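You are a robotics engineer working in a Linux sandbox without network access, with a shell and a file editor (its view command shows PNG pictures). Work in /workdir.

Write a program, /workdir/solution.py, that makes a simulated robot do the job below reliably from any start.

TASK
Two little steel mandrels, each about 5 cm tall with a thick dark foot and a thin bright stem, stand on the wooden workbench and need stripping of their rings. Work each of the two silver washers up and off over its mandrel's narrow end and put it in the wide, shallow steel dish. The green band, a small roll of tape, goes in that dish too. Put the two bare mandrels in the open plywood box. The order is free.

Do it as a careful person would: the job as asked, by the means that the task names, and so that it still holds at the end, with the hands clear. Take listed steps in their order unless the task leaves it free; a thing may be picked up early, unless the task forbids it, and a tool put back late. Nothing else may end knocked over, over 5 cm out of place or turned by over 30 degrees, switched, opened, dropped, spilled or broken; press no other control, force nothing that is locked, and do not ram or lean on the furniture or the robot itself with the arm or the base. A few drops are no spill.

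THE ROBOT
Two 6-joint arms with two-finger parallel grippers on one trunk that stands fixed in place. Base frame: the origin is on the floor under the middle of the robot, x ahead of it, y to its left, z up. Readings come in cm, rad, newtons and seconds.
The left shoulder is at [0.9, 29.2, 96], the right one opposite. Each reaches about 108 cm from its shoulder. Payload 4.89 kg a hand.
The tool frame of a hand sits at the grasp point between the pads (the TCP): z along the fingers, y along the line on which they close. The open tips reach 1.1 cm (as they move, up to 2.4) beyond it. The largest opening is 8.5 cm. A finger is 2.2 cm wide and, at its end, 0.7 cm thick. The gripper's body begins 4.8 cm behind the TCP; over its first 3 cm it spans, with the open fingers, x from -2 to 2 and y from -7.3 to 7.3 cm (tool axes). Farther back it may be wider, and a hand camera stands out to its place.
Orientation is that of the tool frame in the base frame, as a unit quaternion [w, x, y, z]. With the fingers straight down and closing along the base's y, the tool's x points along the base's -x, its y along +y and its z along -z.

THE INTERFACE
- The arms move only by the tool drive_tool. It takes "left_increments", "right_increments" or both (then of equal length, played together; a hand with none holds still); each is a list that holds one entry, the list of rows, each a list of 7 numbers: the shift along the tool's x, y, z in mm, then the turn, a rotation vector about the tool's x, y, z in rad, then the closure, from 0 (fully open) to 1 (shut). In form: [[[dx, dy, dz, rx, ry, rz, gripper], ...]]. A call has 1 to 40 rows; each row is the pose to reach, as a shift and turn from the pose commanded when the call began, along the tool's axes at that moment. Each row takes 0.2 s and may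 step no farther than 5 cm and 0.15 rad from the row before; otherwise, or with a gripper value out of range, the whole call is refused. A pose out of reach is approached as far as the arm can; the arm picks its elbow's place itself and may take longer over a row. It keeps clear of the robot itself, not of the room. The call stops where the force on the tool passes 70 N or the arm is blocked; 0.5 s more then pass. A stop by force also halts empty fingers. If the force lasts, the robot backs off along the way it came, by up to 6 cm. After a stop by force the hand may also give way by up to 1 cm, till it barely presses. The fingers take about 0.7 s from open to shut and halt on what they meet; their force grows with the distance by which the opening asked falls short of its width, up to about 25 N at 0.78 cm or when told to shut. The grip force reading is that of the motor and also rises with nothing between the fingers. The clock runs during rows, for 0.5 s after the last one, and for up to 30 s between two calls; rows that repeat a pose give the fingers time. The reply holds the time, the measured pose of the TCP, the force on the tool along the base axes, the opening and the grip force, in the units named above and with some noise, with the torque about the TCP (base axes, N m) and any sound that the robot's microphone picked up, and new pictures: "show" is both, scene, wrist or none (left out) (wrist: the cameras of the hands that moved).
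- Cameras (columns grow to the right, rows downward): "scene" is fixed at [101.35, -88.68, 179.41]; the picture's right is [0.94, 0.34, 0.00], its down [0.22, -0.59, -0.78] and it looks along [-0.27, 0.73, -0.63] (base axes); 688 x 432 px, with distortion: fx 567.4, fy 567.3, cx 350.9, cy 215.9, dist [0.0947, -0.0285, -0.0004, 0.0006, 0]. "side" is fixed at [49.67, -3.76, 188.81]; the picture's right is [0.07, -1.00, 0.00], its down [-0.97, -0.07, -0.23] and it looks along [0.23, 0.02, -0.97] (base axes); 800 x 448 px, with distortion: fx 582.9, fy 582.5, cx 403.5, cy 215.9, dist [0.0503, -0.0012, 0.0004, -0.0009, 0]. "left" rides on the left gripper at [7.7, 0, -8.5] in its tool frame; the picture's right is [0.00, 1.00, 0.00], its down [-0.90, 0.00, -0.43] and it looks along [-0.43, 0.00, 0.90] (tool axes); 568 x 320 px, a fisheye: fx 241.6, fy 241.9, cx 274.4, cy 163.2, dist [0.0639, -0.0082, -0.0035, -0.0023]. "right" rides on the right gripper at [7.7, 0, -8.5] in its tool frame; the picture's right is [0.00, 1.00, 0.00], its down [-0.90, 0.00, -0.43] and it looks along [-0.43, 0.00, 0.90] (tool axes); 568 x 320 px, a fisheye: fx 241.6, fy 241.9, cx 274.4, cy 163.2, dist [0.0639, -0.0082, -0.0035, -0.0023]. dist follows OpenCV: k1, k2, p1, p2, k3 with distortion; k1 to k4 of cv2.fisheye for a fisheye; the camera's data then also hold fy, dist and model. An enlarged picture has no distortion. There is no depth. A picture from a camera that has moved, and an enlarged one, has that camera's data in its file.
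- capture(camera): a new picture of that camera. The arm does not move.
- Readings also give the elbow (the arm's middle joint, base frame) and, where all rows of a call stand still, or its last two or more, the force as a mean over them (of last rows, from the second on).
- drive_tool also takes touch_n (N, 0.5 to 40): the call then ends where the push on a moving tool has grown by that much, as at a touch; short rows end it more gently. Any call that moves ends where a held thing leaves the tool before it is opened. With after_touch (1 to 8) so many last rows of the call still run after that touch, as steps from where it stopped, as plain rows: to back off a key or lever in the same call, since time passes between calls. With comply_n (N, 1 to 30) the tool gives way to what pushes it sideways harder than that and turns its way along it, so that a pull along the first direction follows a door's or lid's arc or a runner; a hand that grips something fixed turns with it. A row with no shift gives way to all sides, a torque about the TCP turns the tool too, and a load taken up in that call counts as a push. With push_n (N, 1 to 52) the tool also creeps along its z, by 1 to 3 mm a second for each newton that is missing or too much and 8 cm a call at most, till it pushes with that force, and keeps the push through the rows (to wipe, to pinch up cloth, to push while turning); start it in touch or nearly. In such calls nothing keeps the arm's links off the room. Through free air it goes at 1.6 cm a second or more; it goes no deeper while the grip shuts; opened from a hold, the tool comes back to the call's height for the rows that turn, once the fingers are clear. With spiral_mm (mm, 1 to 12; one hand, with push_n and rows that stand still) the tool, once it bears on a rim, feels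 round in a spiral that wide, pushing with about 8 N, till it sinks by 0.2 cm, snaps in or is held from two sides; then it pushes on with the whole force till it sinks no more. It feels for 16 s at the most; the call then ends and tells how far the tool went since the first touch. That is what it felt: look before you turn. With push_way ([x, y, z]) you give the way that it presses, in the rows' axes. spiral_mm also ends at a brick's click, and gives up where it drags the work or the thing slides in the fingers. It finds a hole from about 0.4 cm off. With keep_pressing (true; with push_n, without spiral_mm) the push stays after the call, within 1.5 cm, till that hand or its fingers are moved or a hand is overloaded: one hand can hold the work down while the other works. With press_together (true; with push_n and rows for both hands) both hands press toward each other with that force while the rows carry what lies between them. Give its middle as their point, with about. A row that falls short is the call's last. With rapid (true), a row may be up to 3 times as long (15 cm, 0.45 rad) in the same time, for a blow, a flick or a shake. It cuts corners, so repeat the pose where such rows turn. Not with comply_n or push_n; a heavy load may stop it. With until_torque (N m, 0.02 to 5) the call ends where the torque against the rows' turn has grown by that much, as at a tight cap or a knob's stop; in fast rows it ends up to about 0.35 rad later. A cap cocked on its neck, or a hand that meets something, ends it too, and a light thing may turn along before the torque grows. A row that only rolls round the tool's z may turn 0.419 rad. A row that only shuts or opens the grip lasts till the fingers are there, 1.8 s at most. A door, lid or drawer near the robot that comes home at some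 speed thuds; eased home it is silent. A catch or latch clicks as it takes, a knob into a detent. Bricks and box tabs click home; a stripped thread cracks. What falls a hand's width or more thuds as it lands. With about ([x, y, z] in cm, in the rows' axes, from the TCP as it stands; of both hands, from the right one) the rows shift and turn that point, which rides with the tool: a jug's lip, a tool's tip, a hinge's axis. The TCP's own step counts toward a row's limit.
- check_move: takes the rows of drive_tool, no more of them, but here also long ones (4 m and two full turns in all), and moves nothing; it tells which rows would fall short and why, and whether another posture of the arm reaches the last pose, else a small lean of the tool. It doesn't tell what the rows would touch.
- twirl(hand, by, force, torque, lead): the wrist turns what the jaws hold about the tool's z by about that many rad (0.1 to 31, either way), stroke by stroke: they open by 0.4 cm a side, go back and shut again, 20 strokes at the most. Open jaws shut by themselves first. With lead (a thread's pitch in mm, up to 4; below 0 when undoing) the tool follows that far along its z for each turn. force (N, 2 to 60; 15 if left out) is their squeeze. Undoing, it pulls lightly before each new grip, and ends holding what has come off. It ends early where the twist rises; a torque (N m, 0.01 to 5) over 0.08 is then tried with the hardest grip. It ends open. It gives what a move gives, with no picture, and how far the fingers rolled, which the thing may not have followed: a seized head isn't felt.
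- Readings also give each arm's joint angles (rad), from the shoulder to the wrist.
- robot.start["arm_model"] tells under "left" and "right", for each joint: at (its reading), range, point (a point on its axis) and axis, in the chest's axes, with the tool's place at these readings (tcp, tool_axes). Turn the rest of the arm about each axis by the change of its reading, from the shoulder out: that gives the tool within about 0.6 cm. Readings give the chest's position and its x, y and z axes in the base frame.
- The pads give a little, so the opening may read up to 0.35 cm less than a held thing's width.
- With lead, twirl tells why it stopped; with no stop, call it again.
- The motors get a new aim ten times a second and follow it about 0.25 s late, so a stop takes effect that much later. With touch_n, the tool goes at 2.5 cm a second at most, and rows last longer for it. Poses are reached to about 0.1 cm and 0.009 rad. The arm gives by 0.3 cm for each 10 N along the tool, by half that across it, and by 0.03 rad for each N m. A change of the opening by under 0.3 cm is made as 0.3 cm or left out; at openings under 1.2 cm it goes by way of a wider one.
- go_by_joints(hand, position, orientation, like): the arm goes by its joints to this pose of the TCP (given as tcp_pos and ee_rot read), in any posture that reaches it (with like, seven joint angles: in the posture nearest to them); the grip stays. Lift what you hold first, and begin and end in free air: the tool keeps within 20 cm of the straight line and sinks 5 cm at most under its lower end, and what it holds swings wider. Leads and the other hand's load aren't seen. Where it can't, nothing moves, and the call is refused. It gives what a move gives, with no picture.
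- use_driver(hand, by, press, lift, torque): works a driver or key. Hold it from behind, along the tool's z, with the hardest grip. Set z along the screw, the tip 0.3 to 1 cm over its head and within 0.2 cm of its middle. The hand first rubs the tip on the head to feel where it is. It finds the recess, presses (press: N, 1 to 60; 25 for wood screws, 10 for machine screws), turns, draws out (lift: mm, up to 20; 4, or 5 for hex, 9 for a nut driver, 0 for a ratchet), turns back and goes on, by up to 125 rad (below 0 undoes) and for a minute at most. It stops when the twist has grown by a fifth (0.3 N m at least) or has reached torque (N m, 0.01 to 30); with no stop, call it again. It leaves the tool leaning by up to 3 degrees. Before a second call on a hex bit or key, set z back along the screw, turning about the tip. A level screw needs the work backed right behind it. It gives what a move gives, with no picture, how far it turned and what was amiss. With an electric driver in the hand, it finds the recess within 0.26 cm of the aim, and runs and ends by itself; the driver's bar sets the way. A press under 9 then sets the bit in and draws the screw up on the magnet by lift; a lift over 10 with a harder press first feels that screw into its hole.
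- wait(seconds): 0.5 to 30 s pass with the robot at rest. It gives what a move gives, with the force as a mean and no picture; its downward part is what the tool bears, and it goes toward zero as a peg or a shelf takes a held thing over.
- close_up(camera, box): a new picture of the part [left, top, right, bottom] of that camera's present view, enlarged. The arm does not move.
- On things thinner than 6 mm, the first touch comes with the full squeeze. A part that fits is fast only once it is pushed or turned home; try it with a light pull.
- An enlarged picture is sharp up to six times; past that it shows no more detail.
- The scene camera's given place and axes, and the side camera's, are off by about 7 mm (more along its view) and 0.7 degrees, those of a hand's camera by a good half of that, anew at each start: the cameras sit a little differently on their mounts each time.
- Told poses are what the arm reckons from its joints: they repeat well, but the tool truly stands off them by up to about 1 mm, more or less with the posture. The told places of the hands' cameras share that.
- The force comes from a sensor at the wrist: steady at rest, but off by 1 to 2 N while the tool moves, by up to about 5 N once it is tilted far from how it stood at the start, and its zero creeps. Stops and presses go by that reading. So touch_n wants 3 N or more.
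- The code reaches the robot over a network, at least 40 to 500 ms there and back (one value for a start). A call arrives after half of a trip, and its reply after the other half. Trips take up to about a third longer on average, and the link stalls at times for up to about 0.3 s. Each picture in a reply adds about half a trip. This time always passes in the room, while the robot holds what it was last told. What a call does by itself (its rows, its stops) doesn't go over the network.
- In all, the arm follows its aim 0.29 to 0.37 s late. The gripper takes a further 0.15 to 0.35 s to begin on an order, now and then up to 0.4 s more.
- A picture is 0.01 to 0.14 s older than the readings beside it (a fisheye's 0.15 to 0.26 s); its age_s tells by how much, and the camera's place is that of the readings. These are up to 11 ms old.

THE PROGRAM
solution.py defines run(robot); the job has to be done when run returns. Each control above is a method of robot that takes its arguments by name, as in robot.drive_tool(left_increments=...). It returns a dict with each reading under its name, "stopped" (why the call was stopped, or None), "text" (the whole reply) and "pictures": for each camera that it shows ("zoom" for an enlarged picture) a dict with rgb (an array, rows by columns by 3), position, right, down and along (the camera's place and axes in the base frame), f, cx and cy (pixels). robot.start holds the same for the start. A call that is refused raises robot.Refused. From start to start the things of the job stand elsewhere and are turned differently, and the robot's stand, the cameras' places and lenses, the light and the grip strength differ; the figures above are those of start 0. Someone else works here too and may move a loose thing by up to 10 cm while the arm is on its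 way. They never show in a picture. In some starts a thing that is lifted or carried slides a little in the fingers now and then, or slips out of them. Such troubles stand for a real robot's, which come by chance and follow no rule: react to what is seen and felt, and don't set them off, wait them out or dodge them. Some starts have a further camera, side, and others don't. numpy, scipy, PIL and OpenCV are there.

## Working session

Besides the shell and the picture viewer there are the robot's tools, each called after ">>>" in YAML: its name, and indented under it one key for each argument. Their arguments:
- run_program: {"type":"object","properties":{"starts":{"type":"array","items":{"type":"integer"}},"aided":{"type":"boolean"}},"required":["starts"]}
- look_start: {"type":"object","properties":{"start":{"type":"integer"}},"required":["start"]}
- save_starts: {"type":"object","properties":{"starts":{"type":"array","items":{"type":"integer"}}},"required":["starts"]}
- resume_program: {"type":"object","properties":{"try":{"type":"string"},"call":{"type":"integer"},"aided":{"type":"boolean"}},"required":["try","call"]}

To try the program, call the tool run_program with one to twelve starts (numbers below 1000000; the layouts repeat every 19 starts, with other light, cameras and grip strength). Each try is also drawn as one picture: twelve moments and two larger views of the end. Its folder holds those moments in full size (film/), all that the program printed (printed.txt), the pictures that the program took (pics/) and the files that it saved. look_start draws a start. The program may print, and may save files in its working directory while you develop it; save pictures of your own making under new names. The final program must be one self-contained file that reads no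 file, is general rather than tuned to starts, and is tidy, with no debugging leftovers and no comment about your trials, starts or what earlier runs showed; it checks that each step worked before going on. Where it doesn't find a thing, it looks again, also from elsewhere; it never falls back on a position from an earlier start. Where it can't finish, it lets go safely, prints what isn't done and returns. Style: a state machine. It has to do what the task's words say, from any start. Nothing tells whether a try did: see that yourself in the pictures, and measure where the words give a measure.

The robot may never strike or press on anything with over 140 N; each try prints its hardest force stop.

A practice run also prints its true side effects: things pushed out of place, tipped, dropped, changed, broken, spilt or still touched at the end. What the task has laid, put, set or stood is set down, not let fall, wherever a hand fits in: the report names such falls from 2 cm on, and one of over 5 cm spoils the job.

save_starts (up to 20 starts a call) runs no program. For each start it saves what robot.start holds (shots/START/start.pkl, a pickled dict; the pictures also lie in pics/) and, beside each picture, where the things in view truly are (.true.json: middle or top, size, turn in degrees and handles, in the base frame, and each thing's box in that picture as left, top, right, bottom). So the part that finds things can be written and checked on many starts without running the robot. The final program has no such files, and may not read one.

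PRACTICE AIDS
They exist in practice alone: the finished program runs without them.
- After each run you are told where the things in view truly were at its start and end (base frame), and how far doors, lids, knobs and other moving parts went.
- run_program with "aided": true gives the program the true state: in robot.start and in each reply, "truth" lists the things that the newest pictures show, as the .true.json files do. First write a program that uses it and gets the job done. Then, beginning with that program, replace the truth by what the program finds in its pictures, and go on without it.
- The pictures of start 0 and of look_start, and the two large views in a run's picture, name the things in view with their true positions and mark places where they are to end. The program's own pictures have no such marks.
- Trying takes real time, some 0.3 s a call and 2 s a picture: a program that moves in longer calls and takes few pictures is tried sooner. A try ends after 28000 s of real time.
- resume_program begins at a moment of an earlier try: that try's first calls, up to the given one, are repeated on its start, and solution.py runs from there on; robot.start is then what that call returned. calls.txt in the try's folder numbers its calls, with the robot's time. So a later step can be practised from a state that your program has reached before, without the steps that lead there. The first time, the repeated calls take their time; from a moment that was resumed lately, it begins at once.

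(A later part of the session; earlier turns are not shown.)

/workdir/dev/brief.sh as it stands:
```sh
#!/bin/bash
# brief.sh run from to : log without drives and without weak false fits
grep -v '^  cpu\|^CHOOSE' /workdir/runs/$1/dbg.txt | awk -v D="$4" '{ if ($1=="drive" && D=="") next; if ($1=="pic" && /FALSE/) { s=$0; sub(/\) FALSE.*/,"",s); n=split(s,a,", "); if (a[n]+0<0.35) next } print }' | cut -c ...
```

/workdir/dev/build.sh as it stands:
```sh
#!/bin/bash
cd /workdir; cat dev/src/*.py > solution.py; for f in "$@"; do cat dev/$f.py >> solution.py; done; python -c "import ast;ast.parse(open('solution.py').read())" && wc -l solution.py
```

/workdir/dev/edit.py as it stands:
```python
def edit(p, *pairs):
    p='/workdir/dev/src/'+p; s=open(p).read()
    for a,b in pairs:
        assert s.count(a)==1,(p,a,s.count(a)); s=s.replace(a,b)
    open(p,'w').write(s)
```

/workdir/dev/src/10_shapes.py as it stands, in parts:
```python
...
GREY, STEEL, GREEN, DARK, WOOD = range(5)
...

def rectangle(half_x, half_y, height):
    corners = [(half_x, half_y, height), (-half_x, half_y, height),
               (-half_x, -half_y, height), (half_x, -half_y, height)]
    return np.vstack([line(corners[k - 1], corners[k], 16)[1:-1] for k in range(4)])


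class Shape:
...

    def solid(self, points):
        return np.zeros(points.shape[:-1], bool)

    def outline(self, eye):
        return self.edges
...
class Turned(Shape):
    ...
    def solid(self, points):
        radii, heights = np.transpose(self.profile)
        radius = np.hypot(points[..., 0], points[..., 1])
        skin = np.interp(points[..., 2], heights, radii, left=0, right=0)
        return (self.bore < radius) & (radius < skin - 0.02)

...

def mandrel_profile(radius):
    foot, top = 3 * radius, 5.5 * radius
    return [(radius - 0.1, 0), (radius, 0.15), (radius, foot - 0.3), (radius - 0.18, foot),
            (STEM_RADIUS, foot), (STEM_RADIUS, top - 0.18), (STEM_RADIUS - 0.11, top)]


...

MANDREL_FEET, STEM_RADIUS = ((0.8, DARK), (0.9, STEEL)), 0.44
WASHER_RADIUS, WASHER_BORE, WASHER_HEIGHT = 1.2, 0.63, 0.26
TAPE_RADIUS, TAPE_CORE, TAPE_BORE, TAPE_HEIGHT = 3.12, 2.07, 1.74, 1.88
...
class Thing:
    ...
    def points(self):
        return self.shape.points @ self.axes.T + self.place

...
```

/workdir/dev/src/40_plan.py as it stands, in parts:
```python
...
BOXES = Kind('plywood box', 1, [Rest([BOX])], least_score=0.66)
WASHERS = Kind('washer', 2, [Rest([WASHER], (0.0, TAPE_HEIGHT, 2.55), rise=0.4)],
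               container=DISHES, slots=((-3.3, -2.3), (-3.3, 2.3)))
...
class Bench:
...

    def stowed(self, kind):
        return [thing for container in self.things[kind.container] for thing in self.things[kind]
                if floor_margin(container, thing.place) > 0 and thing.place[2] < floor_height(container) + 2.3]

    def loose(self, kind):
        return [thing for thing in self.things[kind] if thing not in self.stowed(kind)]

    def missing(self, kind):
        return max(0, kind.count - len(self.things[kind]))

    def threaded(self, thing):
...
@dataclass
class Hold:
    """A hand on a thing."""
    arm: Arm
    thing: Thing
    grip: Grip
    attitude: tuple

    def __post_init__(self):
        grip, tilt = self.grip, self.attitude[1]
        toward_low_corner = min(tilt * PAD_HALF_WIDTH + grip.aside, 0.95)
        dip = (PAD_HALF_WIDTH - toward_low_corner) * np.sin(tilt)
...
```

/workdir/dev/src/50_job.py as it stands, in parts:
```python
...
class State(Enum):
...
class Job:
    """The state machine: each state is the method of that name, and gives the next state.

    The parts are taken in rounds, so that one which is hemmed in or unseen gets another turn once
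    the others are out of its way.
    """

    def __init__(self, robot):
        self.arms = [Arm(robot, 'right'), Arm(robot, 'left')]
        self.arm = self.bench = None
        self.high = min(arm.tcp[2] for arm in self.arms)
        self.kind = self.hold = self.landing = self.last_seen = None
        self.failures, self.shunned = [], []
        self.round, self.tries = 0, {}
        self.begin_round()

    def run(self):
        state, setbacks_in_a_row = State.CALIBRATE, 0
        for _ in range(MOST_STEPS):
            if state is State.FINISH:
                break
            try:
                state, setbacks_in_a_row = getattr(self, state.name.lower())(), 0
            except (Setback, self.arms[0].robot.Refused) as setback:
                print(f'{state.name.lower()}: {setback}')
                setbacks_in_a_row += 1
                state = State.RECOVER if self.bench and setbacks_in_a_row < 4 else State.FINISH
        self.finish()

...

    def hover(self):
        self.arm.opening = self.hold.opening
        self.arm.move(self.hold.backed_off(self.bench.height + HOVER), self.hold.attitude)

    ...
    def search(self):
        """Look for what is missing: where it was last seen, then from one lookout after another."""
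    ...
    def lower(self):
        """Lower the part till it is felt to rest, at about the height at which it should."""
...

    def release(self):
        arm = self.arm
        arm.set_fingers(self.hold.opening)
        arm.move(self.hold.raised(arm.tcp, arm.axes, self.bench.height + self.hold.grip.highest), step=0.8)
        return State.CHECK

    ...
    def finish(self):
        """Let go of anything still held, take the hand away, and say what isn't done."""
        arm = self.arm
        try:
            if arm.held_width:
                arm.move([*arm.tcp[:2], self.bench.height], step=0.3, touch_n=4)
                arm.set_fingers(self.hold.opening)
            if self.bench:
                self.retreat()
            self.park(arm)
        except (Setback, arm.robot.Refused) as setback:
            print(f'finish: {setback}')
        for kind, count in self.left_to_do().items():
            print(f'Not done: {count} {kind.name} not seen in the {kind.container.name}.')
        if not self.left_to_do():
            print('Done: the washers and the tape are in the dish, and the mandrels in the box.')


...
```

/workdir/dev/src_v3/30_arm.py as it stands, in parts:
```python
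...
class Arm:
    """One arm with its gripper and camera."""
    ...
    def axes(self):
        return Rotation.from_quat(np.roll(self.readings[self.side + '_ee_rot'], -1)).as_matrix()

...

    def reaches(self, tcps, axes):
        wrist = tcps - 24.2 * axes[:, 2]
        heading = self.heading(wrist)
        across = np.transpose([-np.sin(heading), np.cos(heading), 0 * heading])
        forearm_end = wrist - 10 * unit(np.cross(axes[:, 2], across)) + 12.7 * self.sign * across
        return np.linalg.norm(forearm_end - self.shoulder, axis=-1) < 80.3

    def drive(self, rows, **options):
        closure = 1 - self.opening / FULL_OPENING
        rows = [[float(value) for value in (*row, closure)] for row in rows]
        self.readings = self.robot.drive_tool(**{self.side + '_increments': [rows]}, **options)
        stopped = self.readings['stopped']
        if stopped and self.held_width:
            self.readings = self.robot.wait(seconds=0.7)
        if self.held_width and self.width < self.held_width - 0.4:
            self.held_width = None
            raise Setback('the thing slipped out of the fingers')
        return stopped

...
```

```bash
cd /workdir; dev/brief.sh 016_start135 60 200 D | cut -c1-170
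```

```text
    drive left 13  [ 76.88  30.07 113.62] [0.01 0.  ] w 3.80/3.84 [0.3, -0.4, -0.8]  t 531.7
      pic 64 guess 0.93 ('box', [76.1, 30.0, 88.05], 1.14, 0.93) TRUE pl [-0.3 -0.   0.1] tilt 0
   find plywood box pic 63 [76.08 30.02 91.2 ] 14 1 -> 1 cpu 3.0
      pic 65 guess 0.68 ('st18', [74.49, 27.53, 88.55], -0.01, 0.7) TRUE 18 [-0.21  0.03  0.1 ] tilt 0
      pic 68 guess 0.68 ('ly16', [78.23, 32.08, 88.55], 0.65, 0.68) TRUE 16 [-0.27  0.08  0.05] tilt 90
   find mandrel pic 63 [76.1 30.  91.2] 12 2 -> 2 cpu 3.4
    drive left 13  [ 81.51  -0.78 108.75] [-0.37  0.35] w 3.80/3.84 [-0.6, -0.3, -2.2]  t 544.1
      pic 70 guess 0.73 ('dish', [86.75, -2.88, 88.05], -0.12, 0.73) TRUE st [-0.25  0.12  0.3 ] tilt 0
   find steel dish pic 69 [86.78 -2.87 90.4 ] 14 1 -> 1 cpu 0.3
      pic 71 guess 0.69 ('washer', [84.18, -6.05, 89.3], -0.06, 0.67) TRUE wa [-0.22  0.15  0.06] tilt 0
   find washer pic 69 [86.75 -2.88 90.4 ] 7 1 -> 1 cpu 0.3
      pic 72 guess 0.93 ('tape', [88.11, -2.35, 89.4], 0.43, 0.94) TRUE in [-0.29  0.15  0.04] tilt 0
   find roll of tape pic 69 [86.75 -2.88 90.4 ] 7 1 -> 1 cpu 0.4
APPROACH washer
    drive left 20  [ 51.94  40.   117.93] [ 0. -0.] w 3.80/3.84 [0.5, -1.0, -0.8]  t 558.0
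    drive right 18  [73.78 -3.34 99.26] [0.09 0.52] w 0.00/0.00 [-0.8, -0.9, -0.7]  t 562.5
      pic 74 guess 0.79 ('washer', [79.41, -2.77, 87.89], -0.04, 0.79) TRUE wa [-0.09  0.03  0.05] tilt 180
   find washer pic 73 [79.25 -2.92 88.3 ] 3 1 -> 1 cpu 0.2
  hold right [78.94 -2.81 90.34] [0.09 0.52] 0.0
GRASP washer
    drive right 3  [73.91 -3.3  99.15] [0.09 0.52] w 0.00/0.00 [-0.6, -0.6, -1.1]  t 571.6
    drive right 21 {'touch_n': 5} [78.36 -2.78 91.19] [0.09 0.52] w 0.00/0.00 [-1.1, -1.0, -1.4]  t 576.7
    drive right 9 {'touch_n': 4} [78.63 -2.74 90.89] [0.09 0.52] w 0.00/0.00 [-1.8, -0.2, -1.6] stopped in row 5 (right hand): the force on the tool c
    drive right 3  [78.62 -2.71 90.92] [0.09 0.51] w 0.00/0.00 [-1.7, 0.2, -0.4]  t 580.1
DRAG washer
    drive right 12 {'push_n': 5, 'push_way': [0.49182928573643453, 0.0011002981808070043, 0.8706909572494143]} [75.71 -3.01 90.84] [0.09 0.52] w 0.00/
RECOVER washer
    drive right 15  [ 75.62  -3.04 100.67] [0.09 0.51] w 0.00/0.00 [-0.5, -0.6, -1.5]  t 587.4
SEARCH washer
    drive right 7  [ 77.55  -2.32 107.65] [0.34 0.01] w 0.00/0.00 [0.0, -0.1, 0.0]  t 589.7
      pic 76 guess 0.94 ('washer', [76.59, -3.11, 88.0], -0.03, 0.95) TRUE wa [-0.21 -0.11  0.16] tilt 180
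   find washer pic 75 [75.62 -3.04 90.05] 15 1 -> 1 cpu 0.6
APPROACH washer
    drive right 5  [76.58 -3.14 98.89] [ 0.1 -0. ] w 3.80/3.81 [0.2, 0.0, 0.9]  t 599.7
      pic 78 guess 0.94 ('washer', [76.64, -3.01, 87.95], 0.02, 0.95) TRUE wa [-0.16 -0.01  0.11] tilt 180
   find washer pic 77 [76.59 -3.11 88.26] 3 1 -> 1 cpu 0.2
  hold right [76.64 -3.01 89.87] [0.1 0. ] 2.4
GRASP washer
    drive right 3  [76.65 -2.97 99.01] [ 0.1 -0. ] w 3.80/3.81 [-0.1, -0.9, 0.6]  t 608.9
    drive right 19 {'touch_n': 5} [76.65 -2.97 90.87] [0.09 0.01] w 3.80/3.81 [-0.3, -0.4, 0.6]  t 613.6
    drive right 9 {'touch_n': 4} [76.65 -3.04 90.25] [ 0.1 -0. ] w 3.80/3.81 [-0.4, -0.4, 1.3] stopped in row 8 (right hand): the force on the tool ch
    drive right 3  [76.63 -3.03 90.35] [ 0.1 -0. ] w 3.80/3.81 [-0.3, -0.8, 0.0]  t 617.6
    drive right 5  [76.63 -3.03 90.4 ] [ 0.1 -0. ] w 1.40/2.37 [-0.2, -0.4, 2.1]  t 620.0
LIFT washer
    drive right 10 {'touch_n': 12} [76.62 -3.04 91.54] [ 0.1 -0. ] w 1.40/1.41 [-0.1, 0.0, 0.0]  t 622.9
lift: the thing slipped out of the fingers
RECOVER washer
    drive right 14  [ 76.61  -3.05 101.07] [ 0.1 -0. ] w 1.40/1.41 [-0.4, 0.0, 0.0]  t 626.6
SEARCH washer
    drive right 5  [ 78.55  -2.39 107.57] [0.34 0.  ] w 1.40/1.41 [-0.3, 0.4, 0.1]  t 628.5
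      pic 80 guess 0.94 ('washer', [76.62, -3.8, 88.02], -0.02, 0.95) TRUE wa [-0.18 -0.1   0.18] tilt 180
   find washer pic 79 [76.61 -3.05 90.05] 15 1 -> 1 cpu 0.7
APPROACH washer
    drive right 5  [76.59 -3.79 98.95] [ 0.09 -0.  ] w 3.80/3.81 [-0.1, -0.4, 0.9]  t 638.6
      pic 82 guess 0.93 ('washer', [76.67, -3.68, 87.98], -0.0, 0.94) TRUE wa [-0.13  0.02  0.14] tilt 180
   find washer pic 81 [76.62 -3.8  88.28] 3 1 -> 1 cpu 0.2
  hold right [76.67 -3.68 89.9 ] [0.09 0.  ] 2.4
GRASP washer
    drive right 3  [76.6  -3.7  98.96] [ 0.09 -0.  ] w 3.80/3.81 [-0.2, 0.3, 0.6]  t 647.6
    drive right 19 {'touch_n': 5} [76.7  -3.72 90.96] [0.09 0.  ] w 3.80/3.81 [0.3, -0.1, 1.1]  t 652.3
    drive right 10 {'touch_n': 4} [76.71 -3.72 90.26] [0.09 0.  ] w 3.80/3.81 [0.1, -0.2, 1.3] stopped in row 8 (right hand): the force on the tool ch
    drive right 3  [76.74 -3.7  90.36] [0.09 0.  ] w 3.80/3.81 [0.2, -0.3, 0.6]  t 656.1
    drive right 5  [76.73 -3.7  90.43] [0.09 0.  ] w 1.40/2.37 [0.0, -0.6, 3.0]  t 659.0
LIFT washer
    drive right 10 {'touch_n': 12} [76.7  -3.69 93.36] [ 0.09 -0.  ] w 1.40/2.37 [-0.4, 0.0, -0.1]  t 662.0
CARRY washer
    drive right 6  [76.7  -3.69 96.  ] [ 0.09 -0.  ] w 1.40/2.37 [-0.4, -0.3, 1.0]  t 664.6
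    drive right 6  [82.66 -1.61 96.11] [-0.26  0.17] w 1.40/2.37 [0.2, -0.5, -0.3]  t 666.8
   stayed steel dish pic 83 True 0.84 TRUE st [-0.55  0.22  0.3 ] tilt 0
  landing 0.86 [82.91 -1.69 89.4 ] [82.64 -1.62 91.97] [-0.26  0.17]
LOWER washer
    drive right 8 {'touch_n': 5} [82.65 -1.62 93.31] [-0.26  0.17] w 1.40/2.37 [-0.2, 0.1, 0.1]  t 669.9
    drive right 16 {'touch_n': 4} [82.65 -1.64 91.97] [-0.26  0.17] w 1.40/2.37 [-0.2, -0.4, -0.3]  t 674.1
RELEASE washer
    drive right 5  [82.66 -1.65 91.97] [-0.26  0.16] w 3.80/3.78 [-0.3, -0.5, -0.2]  t 676.4
    drive right 11  [82.57 -1.58 99.08] [-0.26  0.16] w 3.80/3.78 [-0.4, -0.3, -0.7]  t 679.5
CHECK washer
      pic 85 guess 0.61 ('washer', [83.01, -1.69, 89.23], -0.01, 0.62) TRUE wa [-0.09  0.01 -0.01] tilt 180
   find washer pic 84 [82.91 -1.69 90.4 ] 4 1 -> 1 cpu 0.2
INSPECT washer
    drive right 20  [ 51.81 -39.99 117.78] [-0.    0.01] w 3.80/3.78 [0.2, 0.1, 0.7]  t 685.5
    drive left 12  [ 76.89  29.97 113.5 ] [0.01 0.  ] w 3.80/3.84 [0.1, 0.2, 0.2]  t 688.9
      pic 87 guess 0.93 ('box', [76.11, 30.01, 88.05], 1.14, 0.93) TRUE pl [-0.29  0.01  0.1 ] tilt 0
   find plywood box pic 86 [76.1 30.  91.2] 14 1 -> 1 cpu 2.8
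      pic 88 guess 0.72 ('st18', [74.48, 27.54, 88.55], -0.02, 0.71) TRUE 18 [-0.22  0.04  0.1 ] tilt 0
      pic 91 guess 0.68 ('ly16', [78.2, 32.1, 88.55], 0.62, 0.67) TRUE 16 [-0.3   0.1   0.05] tilt 90
   find mandrel pic 86 [76.11 30.01 91.2 ] 12 2 -> 2 cpu 3.6
    drive left 13  [ 81.36  -0.75 108.64] [-0.37  0.35] w 3.80/3.84 [0.0, 0.4, -2.6]  t 701.5
      pic 93 guess 0.74 ('dish', [87.04, -2.89, 88.05], 0.13, 0.74) TRUE st [-0.26  0.11  0.3 ] tilt 0
   find steel dish pic 92 [86.75 -2.88 90.4 ] 14 1 -> 1 cpu 0.3
      pic 94 guess 0.67 ('washer', [84.52, -6.11, 89.32], -0.04, 0.67) TRUE wa [-0.18  0.09  0.08] tilt 0
      pic 95 guess 0.62 ('washer', [82.92, -1.59, 89.36], 0.04, 0.62) TRUE wa [-0.18  0.11  0.12] tilt 180
   find washer pic 92 [87.04 -2.89 90.4 ] 7 2 -> 2 cpu 0.4
      pic 96 guess 0.94 ('tape', [88.37, -2.36, 89.4], -0.44, 0.94) TRUE in [-0.23  0.14  0.04] tilt 0
   find roll of tape pic 92 [87.04 -2.89 90.4 ] 7 1 -> 1 cpu 0.5
FINISH washer
    drive left 3  [ 81.36  -0.74 108.63] [-0.37  0.35] w 3.80/3.84 [0.0, 0.4, -2.5]  t 706.4
    drive left 20  [ 52.05  40.04 118.07] [-0.01 -0.  ] w 3.80/3.84 [0.4, -0.5, -0.4]  t 711.4
Done: the washers and the tape are in the dish, and the mandrels in the box.
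```

```bash
cd /workdir/runs; for r in 00[6-9]* 010* 013*; do if grep -q 'slipped' $r/printed.txt $r/dbg.txt 2>/dev/null; then echo "== $r"; cut -c1-300 $r/printed.txt | tail -2; grep -B4 -A12 'slipped' $r/dbg.txt | grep -v 'cpu\|FALSE' | cut -c1-140 | head -24; fi; done
```

```text
== 007_start16
['search', 'miss carry steel dish', 'miss carry steel dish', 'miss carry steel dish', 'miss carry steel dish', 'miss carry steel dish', 'miss carry steel dish', 'set_aside', 'lower/roll of tape: the thing slipped out of the fingers', 'search', 'search', 'miss approach mandrel', 'search', 'miss carry
LOWER roll of tape
    drive left 18 {'touch_n': 5} [67.34 -4.67 93.13] [0.79 0.52] w 5.24/6.01 [-2.1, 0.0, 2.8]  t 197.1
    drive left 19 {'touch_n': 4} [67.42 -4.62 92.3 ] [0.8  0.52] w 5.24/5.12 [-0.5, 0.3, 2.3]  t 200.8
lower: the thing slipped out of the fingers
RECOVER roll of tape
    drive left 5  [67.41 -4.61 92.24] [0.8  0.52] w 6.52/6.53 [-0.4, 0.7, 0.2]  t 203.1
    drive left 15  [ 67.4   -4.62 101.98] [0.8  0.52] w 6.52/6.53 [-0.3, 0.4, -0.4]  t 207.1
CHOOSE roll of tape
SEARCH roll of tape
    drive left 14  [ 69.73  -4.86 108.71] [-0.47  0.  ] w 6.52/6.53 [0.6, 0.3, -0.1]  t 210.8
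      pic 38 guess 0.91 ('tape', [68.08, -2.44, 88.03], -0.12, 0.97)
CHOOSE roll of tape
== 008_start11
['search', 'lower/washer: the thing slipped out of the fingers', 'miss check washer', 'search', 'miss approach washer', 'search', 'search', 'search', 'carry/mandrel: the thing slipped out of the fingers', 'search', 'miss approach mandrel', 'search', 'miss inspect washer'] Not done: 1 washer not seen
LOWER washer
    drive right 7 {'touch_n': 5} [ 87.17 -10.42  93.57] [0.82 0.17] w 1.40/1.40 [-0.6, 0.1, 0.3]  t 64.1
lower: the thing slipped out of the fingers
RECOVER washer
    drive right 5  [ 87.17 -10.42  93.57] [0.82 0.17] w 2.80/2.79 [-0.5, -0.1, 0.4]  t 66.3
    drive right 12  [ 87.14 -10.41 101.02] [0.82 0.17] w 2.80/2.79 [-0.3, -0.1, -0.5]  t 69.5
CHOOSE washer
APPROACH washer
    drive right 8  [ 77.   -19.1   98.98] [0.14 0.  ] w 3.80/3.81 [0.5, 0.2, -0.3]  t 73.4
      pic 20 guess 0.80 ('washer', [76.94, -19.03, 90.44], 0.08, 0.81) TRUE wa [-0.06 -0.03  0.2 ] tilt 0
  hold right [ 76.94 -19.03  92.45] [0.14 0.  ] 2.4
--
CARRY mandrel
    drive left 9  [ 76.72  -2.99 101.62] [-0.42 -0.  ] w 0.00/0.00 [-0.5, 0.1, -1.5]  t 305.0
  landing 0.18 [91.76 -6.71 89.42] [91.49 -6.78 92.33] [0.25 0.35]
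carry: the thing slipped out of the fingers
RECOVER mandrel
    drive left 5  [ 76.72  -2.99 101.62] [-0.42 -0.  ] w 1.40/1.40 [-0.6, 0.5, -1.4]  t 307.2
    drive left 3  [ 76.72  -2.99 101.62] [-0.42 -0.  ] w 1.40/1.40 [-0.4, 0.3, -1.5]  t 308.8
CHOOSE mandrel
APPROACH mandrel
    drive left 8  [ 76.69 -18.88  99.19] [-0.58  0.35] w 2.28/2.29 [-0.3, 0.0, -1.7]  t 312.0
      pic 122 guess 0.82 ('st16', [77.06, -19.05, 87.88], 0.04, 0.79) TRUE 16 [ 0.06 -0.05 -0.04] tilt 0
  hold left [ 76.73 -18.83  93.31] [-0.57  0.35] 0.88
== 009_start8
['search', 'DROP washer 0.26', 'carry/washer: dropped', 'search', 'lower/washer: the thing slipped out of the fingers', 'search', 'DROP roll of tape 0.50', 'carry/roll of tape: dropped', 'search', 'DROP mandrel 0.75', 'carry/mandrel: dropped', 'search', 'miss approach mandrel', 'search', 'miss appro
LOWER washer
    drive right 8 {'touch_n': 5} [ 84.97 -14.68  93.32] [ 0.78 -0.  ] w 1.40/1.25 [0.0, -0.1, 0.0]  t 147.4
lower: the thing slipped out of the fingers
RECOVER washer
    drive right 5  [ 84.97 -14.68  93.32] [ 0.78 -0.  ] w 2.65/2.65 [0.2, 0.0, 0.2]  t 149.9
    drive right 12  [ 84.97 -14.68 100.92] [ 0.78 -0.  ] w 2.65/2.65 [-0.8, 0.2, -0.4]  t 153.5
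SEARCH washer
    drive right 8  [ 83.19 -15.02 108.9 ] [0.18 0.17] w 2.65/2.65 [-0.3, -0.1, 0.5]  t 156.2
      pic 26 guess 0.70 ('washer', [84.07, -13.64, 89.31], 0.0, 0.72) TRUE wa [-0.13  0.06  0.07] tilt 180
CHOOSE washer
APPROACH washer
== 010_start11
['search', 'carry/mandrel: the thing slipped out of the fingers', 'search', 'carry/mandrel: the thing slipped out of the fingers', 'search', 'miss inspect mandrel', 'search'] Done: the washers and the tape are in the dish, and the mand
CARRY mandrel
    drive left 8  [76.82 -3.06 99.73] [-0.42 -0.  ] w 0.00/0.00 [-0.3, -0.2, -1.4]  t 178.6
  landing 0.18 [91.74 -6.72 89.37] [91.47 -6.79 92.3 ] [0.25 0.35]
carry: the thing slipped out of the fingers
RECOVER mandrel
    drive left 4  [ 76.83  -3.04 100.97] [-0.42 -0.  ] w 0.00/0.00 [-0.4, 0.1, -1.8]  t 180.2
SEARCH mandrel
    drive left 20  [ 51.95  39.99 117.98] [-0.  0.] w 0.00/0.00 [0.3, -0.3, -1.0]  t 185.0
    drive right 18  [ 78.73  -2.27 107.51] [0.35 0.  ] w 7.64/7.69 [0.0, -0.2, 0.1]  t 189.4
      pic 32 guess 0.69 ('st18', [76.81, -3.16, 88.02], 0.0, 0.69) TRUE 18 [-0.09 -0.06  0.07] tilt 0
CHOOSE mandrel
APPROACH mandrel
--
    drive left 13  [ 79.7    2.38 100.86] [-0.62  0.35] w 0.00/0.87 [0.0, -0.8, -1.2]  t 225.2
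    drive left 13  [ 81.89  16.38 100.9 ] [-0.67  0.35] w 0.00/0.00 [-0.3, -0.8, -1.1]  t 228.7
  landing 0.18 [91.74 -6.72 89.37] [91.47 -6.79 92.3 ] [0.25 0.35]
carry: the thing slipped out of the fingers
RECOVER mandrel
    drive left 3  [ 81.9   16.38 101.01] [-0.67  0.35] w 0.00/0.00 [-0.2, -0.6, -1.2]  t 230.1
SEARCH mandrel
    drive left 8  [ 83.87  16.01 107.5 ] [-0.17  0.  ] w 0.00/0.00 [-0.5, 0.5, -1.1]  t 232.5
      pic 36 guess 0.79 ('st16', [81.42, 11.28, 88.52], 0.0, 0.81) TRUE 16 [-0.18  0.08  0.09] tilt 0
CHOOSE mandrel
APPROACH mandrel
== 013_start100
['search', 'lower/mandrel: the thing slipped out of the fingers', 'search'] Done: the washers and the tape are in the dish, and the mand
LOWER mandrel
    drive left 14 {'touch_n': 5} [83.65 18.71 99.48] [-0.13  0.17] w 0.00/0.00 [0.5, -0.4, 0.4]  t 283.2
lower: the thing slipped out of the fingers
RECOVER mandrel
    drive left 4  [ 83.65  18.71 101.14] [-0.13  0.17] w 0.00/0.00 [0.2, -0.2, -0.7]  t 285.0
SEARCH mandrel
    drive left 5  [ 81.82  18.97 108.96] [-0.13  0.17] w 0.00/0.00 [0.3, -0.4, -0.5]  t 287.1
      pic 39 guess 0.83 ('st16', [83.78, 18.71, 88.57], 0.15, 0.82) TRUE 16 [-0.22  0.11  0.14] tilt 0
CHOOSE mandrel
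INSPECT mandrel
    drive left 5  [ 81.44  21.45 114.99] [-0.1   0.17] w 0.00/0.00 [0.2, -0.2, -0.4]  t 290.9
== 013_start103
['search', 'search', 'carry/mandrel: the thing slipped out of the fingers', 'search'] Done: the washers and the tape are in the dish, and the mand
CARRY mandrel
    drive left 9  [ 71.36  -7.89 101.55] [-0.5   0.52] w 0.00/0.00 [1.7, 1.3, -1.2]  t 186.5
  landing 0.17 [ 88.81 -11.22  89.63] [ 88.6  -11.26  92.38] [0.21 0.17]
carry: the thing slipped out of the fingers
RECOVER mandrel
    drive left 3  [ 71.36  -7.88 101.55] [-0.5   0.52] w 0.00/0.00 [1.2, 1.0, -0.7]  t 187.8
SEARCH mandrel
    drive left 21  [ 52.    40.01 118.38] [-0.  0.] w 0.00/0.00 [0.5, 0.9, -0.2]  t 192.7
    drive right 16  [ 73.25  -7.24 107.76] [ 0.31 -0.  ] w 7.64/7.73 [0.0, 0.2, 0.4]  t 196.5
      pic 38 guess 0.65 ('ly18', [74.55, -10.73, 88.28], -0.73, 0.65) TRUE 18 [-0.35 -0.03  0.27] tilt 90
```

```bash
cd /workdir; cat dev/sc_drop.py; python - <<'E'
import re,glob,numpy as np
for r in sorted(glob.glob('runs/013*')+glob.glob('runs/010*')):
    L=open(r+'/dbg.txt').read().split('\n')
    dish=None; out=[]; last=None; st=''
    for l in L:
        m=re.search(r"\('dish', \[([-\d.]+), ([-\d.]+), [-\d.]+\], [-\d.]+, ([\d.]+)\) TRUE",l)
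        if m: dish=np.array([float(m[1]),float(m[2])])
        if l[:1].isupper(): st=l
        m=re.search(r"drive \w+ \d+ (?:\{.*?\})? ?\[ *([-\d.]+) +([-\d.]+) +([-\d.]+) *\]",l)
        if m:
            p=np.array([float(m[1]),float(m[2])])
            if st.startswith('CARRY mandrel') and last is not None and np.linalg.norm(p-last)>5:
                w=np.linspace(last,p,100); d=np.linalg.norm(w-dish,axis=1)
                out.append('%.0fcm over %.0f'%(np.linalg.norm(p-last),(d<7.5).mean()*np.linalg.norm(p-last)))
            last=p
    print(r,out)
E
```

```text
def _scenario(job):
    rng = np.random.default_rng(int(job.arms[0].tcp[0] * 100 + job.arms[1].tcp[1] * 1000) % 100000)
    carry_to, left = job.carry_to, {WASHERS: 1, TAPES: 1, MANDRELS: 2}
    def carry2(landing):
        if left[job.kind] and rng.random() < 0.7:
            left[job.kind] -= 1; f = rng.uniform(0, 1); arm = job.arm
            _, spot, tcp, att = landing
            here = arm.tcp; mid = here + f * (tcp - here)
            a = np.array(arm.attitude); a2 = a + f * (np.array(att) - a)
            if job.kind is MANDRELS: a2[1] += rng.choice([-0.15, 0.2, 0.3])
            carry_to((0, spot, mid, tuple(a2)))
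            arm.set_fingers(arm.width + 1.4); _EV.append('DROP %s %.2f' % (job.kind.name, f))
            raise Setback('dropped')
        carry_to(landing)
    job.carry_to = carry2
runs/010_start11 ['21cm over 0', '14cm over 0', '22cm over 0']
runs/010_start16 ['17cm over 0', '28cm over 0']
runs/010_start20 ['28cm over 0', '39cm over 0']
runs/010_start4 ['22cm over 0', '22cm over 0', '27cm over 11', '27cm over 0']
runs/010_start7 ['41cm over 0', '26cm over 14', '24cm over 0']
runs/010_start8 ['39cm over 0', '23cm over 8', '23cm over 1']
runs/013_start100 ['30cm over 0', '39cm over 6']
runs/013_start101 ['31cm over 0', '21cm over 0', '21cm over 0']
runs/013_start102 ['41cm over 0', '25cm over 14', '23cm over 0']
runs/013_start103 ['38cm over 0', '23cm over 9', '23cm over 1']
runs/013_start104 ['34cm over 0', '22cm over 0', '22cm over 0']
runs/013_start105 ['34cm over 0', '23cm over 0', '21cm over 0']
runs/013_start106 ['27cm over 0', '38cm over 0']
runs/013_start107 ['28cm over 0', '38cm over 0']
runs/013_start108 ['29cm over 0', '40cm over 0']
runs/013_start109 ['37cm over 0', '25cm over 7', '23cm over 5']
runs/013_start110 ['39cm over 0', '26cm over 5', '24cm over 0']
runs/013_start111 ['32cm over 0', '13cm over 0']
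```

```bash
cd /workdir/dev; cp -r src src_v4; python - <<'E'
from edit import edit
edit('10_shapes.py',
 ("MANDREL_FEET, STEM_RADIUS = ((0.8, DARK), (0.9, STEEL)), 0.44\n",
  "MANDREL_FEET = ((0.8, DARK), (0.9, STEEL))  # radius and colour of each mandrel's foot\nSTEM_RADIUS, USUAL_FOOT_HEIGHT = 0.44, 2.55\n"),
 ('''def rectangle(half_x, half_y, height):
''','''def rectangle(half_x, half_y, height):
    """Points on a level rectangle, without its corners."""
'''),
 ('''    def solid(self, points):
        return np.zeros(points.shape[:-1], bool)
''','''    def solid(self, points):
        """Which points lie inside the shape, so that they block a line of sight."""
        return np.zeros(points.shape[:-1], bool)
'''),
 ('''def mandrel_profile(radius):
''','''def mandrel_profile(radius):
    """A thick foot of that radius with a thin stem on it, from the bottom up."""
'''),
)
edit('40_plan.py',
 ("(0.0, TAPE_HEIGHT, 2.55), rise=0.4)","(0.0, TAPE_HEIGHT, USUAL_FOOT_HEIGHT), rise=0.4)"),
 ('''    def stowed(self, kind):
''','''    def stowed(self, kind):
        """The parts of a kind that rest in their container."""
'''),
 ('''    def loose(self, kind):
''','''    def loose(self, kind):
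        """The parts of a kind that have been seen anywhere else."""
'''),
 ('''    def missing(self, kind):
''','''    def missing(self, kind):
        """How many things of a kind have no known place."""
'''),
 ('''class Hold:
    """A hand on a thing."""
''','''class Hold:
    """A hand on a thing, with an attitude of (yaw, tilt); bites tells whether its pads get low enough."""
'''),
)
edit('30_arm.py',
 ('''    def reaches(self, tcps, axes):
''','''    def reaches(self, tcps, axes):
        """Which of the TCP places the arm can take with these tool axes."""
'''),
 ('''    def drive(self, rows, **options):
''','''    def drive(self, rows, **options):
        """Play rows with the present opening, and check that what is held still is. Gives why it stopped."""
'''),
)
edit('50_job.py',
 ('''        self.arms = [Arm(robot, 'right'), Arm(robot, 'left')]
''','''        self.robot, self.arms = robot, [Arm(robot, 'right'), Arm(robot, 'left')]
'''),
 ("except (Setback, self.arms[0].robot.Refused) as setback:","except (Setback, self.robot.Refused) as setback:"),
 ("except (Setback, arm.robot.Refused) as setback:","except (Setback, self.robot.Refused) as setback:"),
 ('''    def hover(self):
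''','''    def hover(self):
        """Wait over the part, with the fingers open for it and pointing at it."""
'''),
 ('''    def release(self):
''','''    def release(self):
        """Open the fingers a little, and take them straight up."""
'''),
)
E
cd ..; dev/build.sh; python -m pyflakes solution.py 2>&1 | head; awk '{ if (length($0)>m) m=length($0); if (length($0)>115) c++ } END {print m, c}' solution.py; python - <<'E'
import ast,re
src=open('/workdir/solution.py').read()
t=ast.parse(src)
names=set()
for n in ast.walk(t):
    if isinstance(n,(ast.FunctionDef,ast.ClassDef)): names.add(n.name)
    if isinstance(n,ast.Name) and isinstance(n.ctx,ast.Store): names.add(n.id)
    if isinstance(n,ast.Attribute) and isinstance(n.ctx,ast.Store): names.add(n.attr)
    if isinstance(n,ast.alias): names.add(n.asname or n.name)
    if isinstance(n,ast.arg): names.add(n.arg)
print([x for x in names if len(re.findall(r'\b'+x+r'\b',src))<2])
E
```

```text
1251 solution.py
python3.13: No module named pyflakes
117 1
['__post_init__', 'set_aside', 'approach', 'release', 'grasp', 'recover', 'carry', 'choose', 'inspect', 'calibrate', 'lift']
```

```bash
cd /workdir/dev; python - <<'E'
from edit import edit
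edit('50_job.py',
 ('''    """The state machine: each state is the method of that name, and gives the next state.
''','''    """The state machine: each state has a method that does its work and gives the next state.
'''),
 ('''        state, setbacks_in_a_row = State.CALIBRATE, 0
''','''        steps = {State.CALIBRATE: self.calibrate, State.CHOOSE: self.choose, State.SEARCH: self.search,
                 State.APPROACH: self.approach, State.GRASP: self.grasp, State.DRAG: self.drag,
                 State.LIFT: self.lift, State.CARRY: self.carry, State.SET_ASIDE: self.set_aside,
                 State.LOWER: self.lower, State.RELEASE: self.release, State.CHECK: self.check,
                 State.RECOVER: self.recover, State.INSPECT: self.inspect}
        state, setbacks_in_a_row = State.CALIBRATE, 0
'''),
 ("getattr(self, state.name.lower())(), 0","steps[state](), 0"),
)
E
cd ..; dev/build.sh; tail -5 solution.py; grep -n 'open(\|pickle\|truth' solution.py; cp solution.py dev/final_a.py
```

```text
1256 solution.py
            print('Done: the washers and the tape are in the dish, and the mandrels in the box.')


def run(robot):
    Job(robot).run()
```

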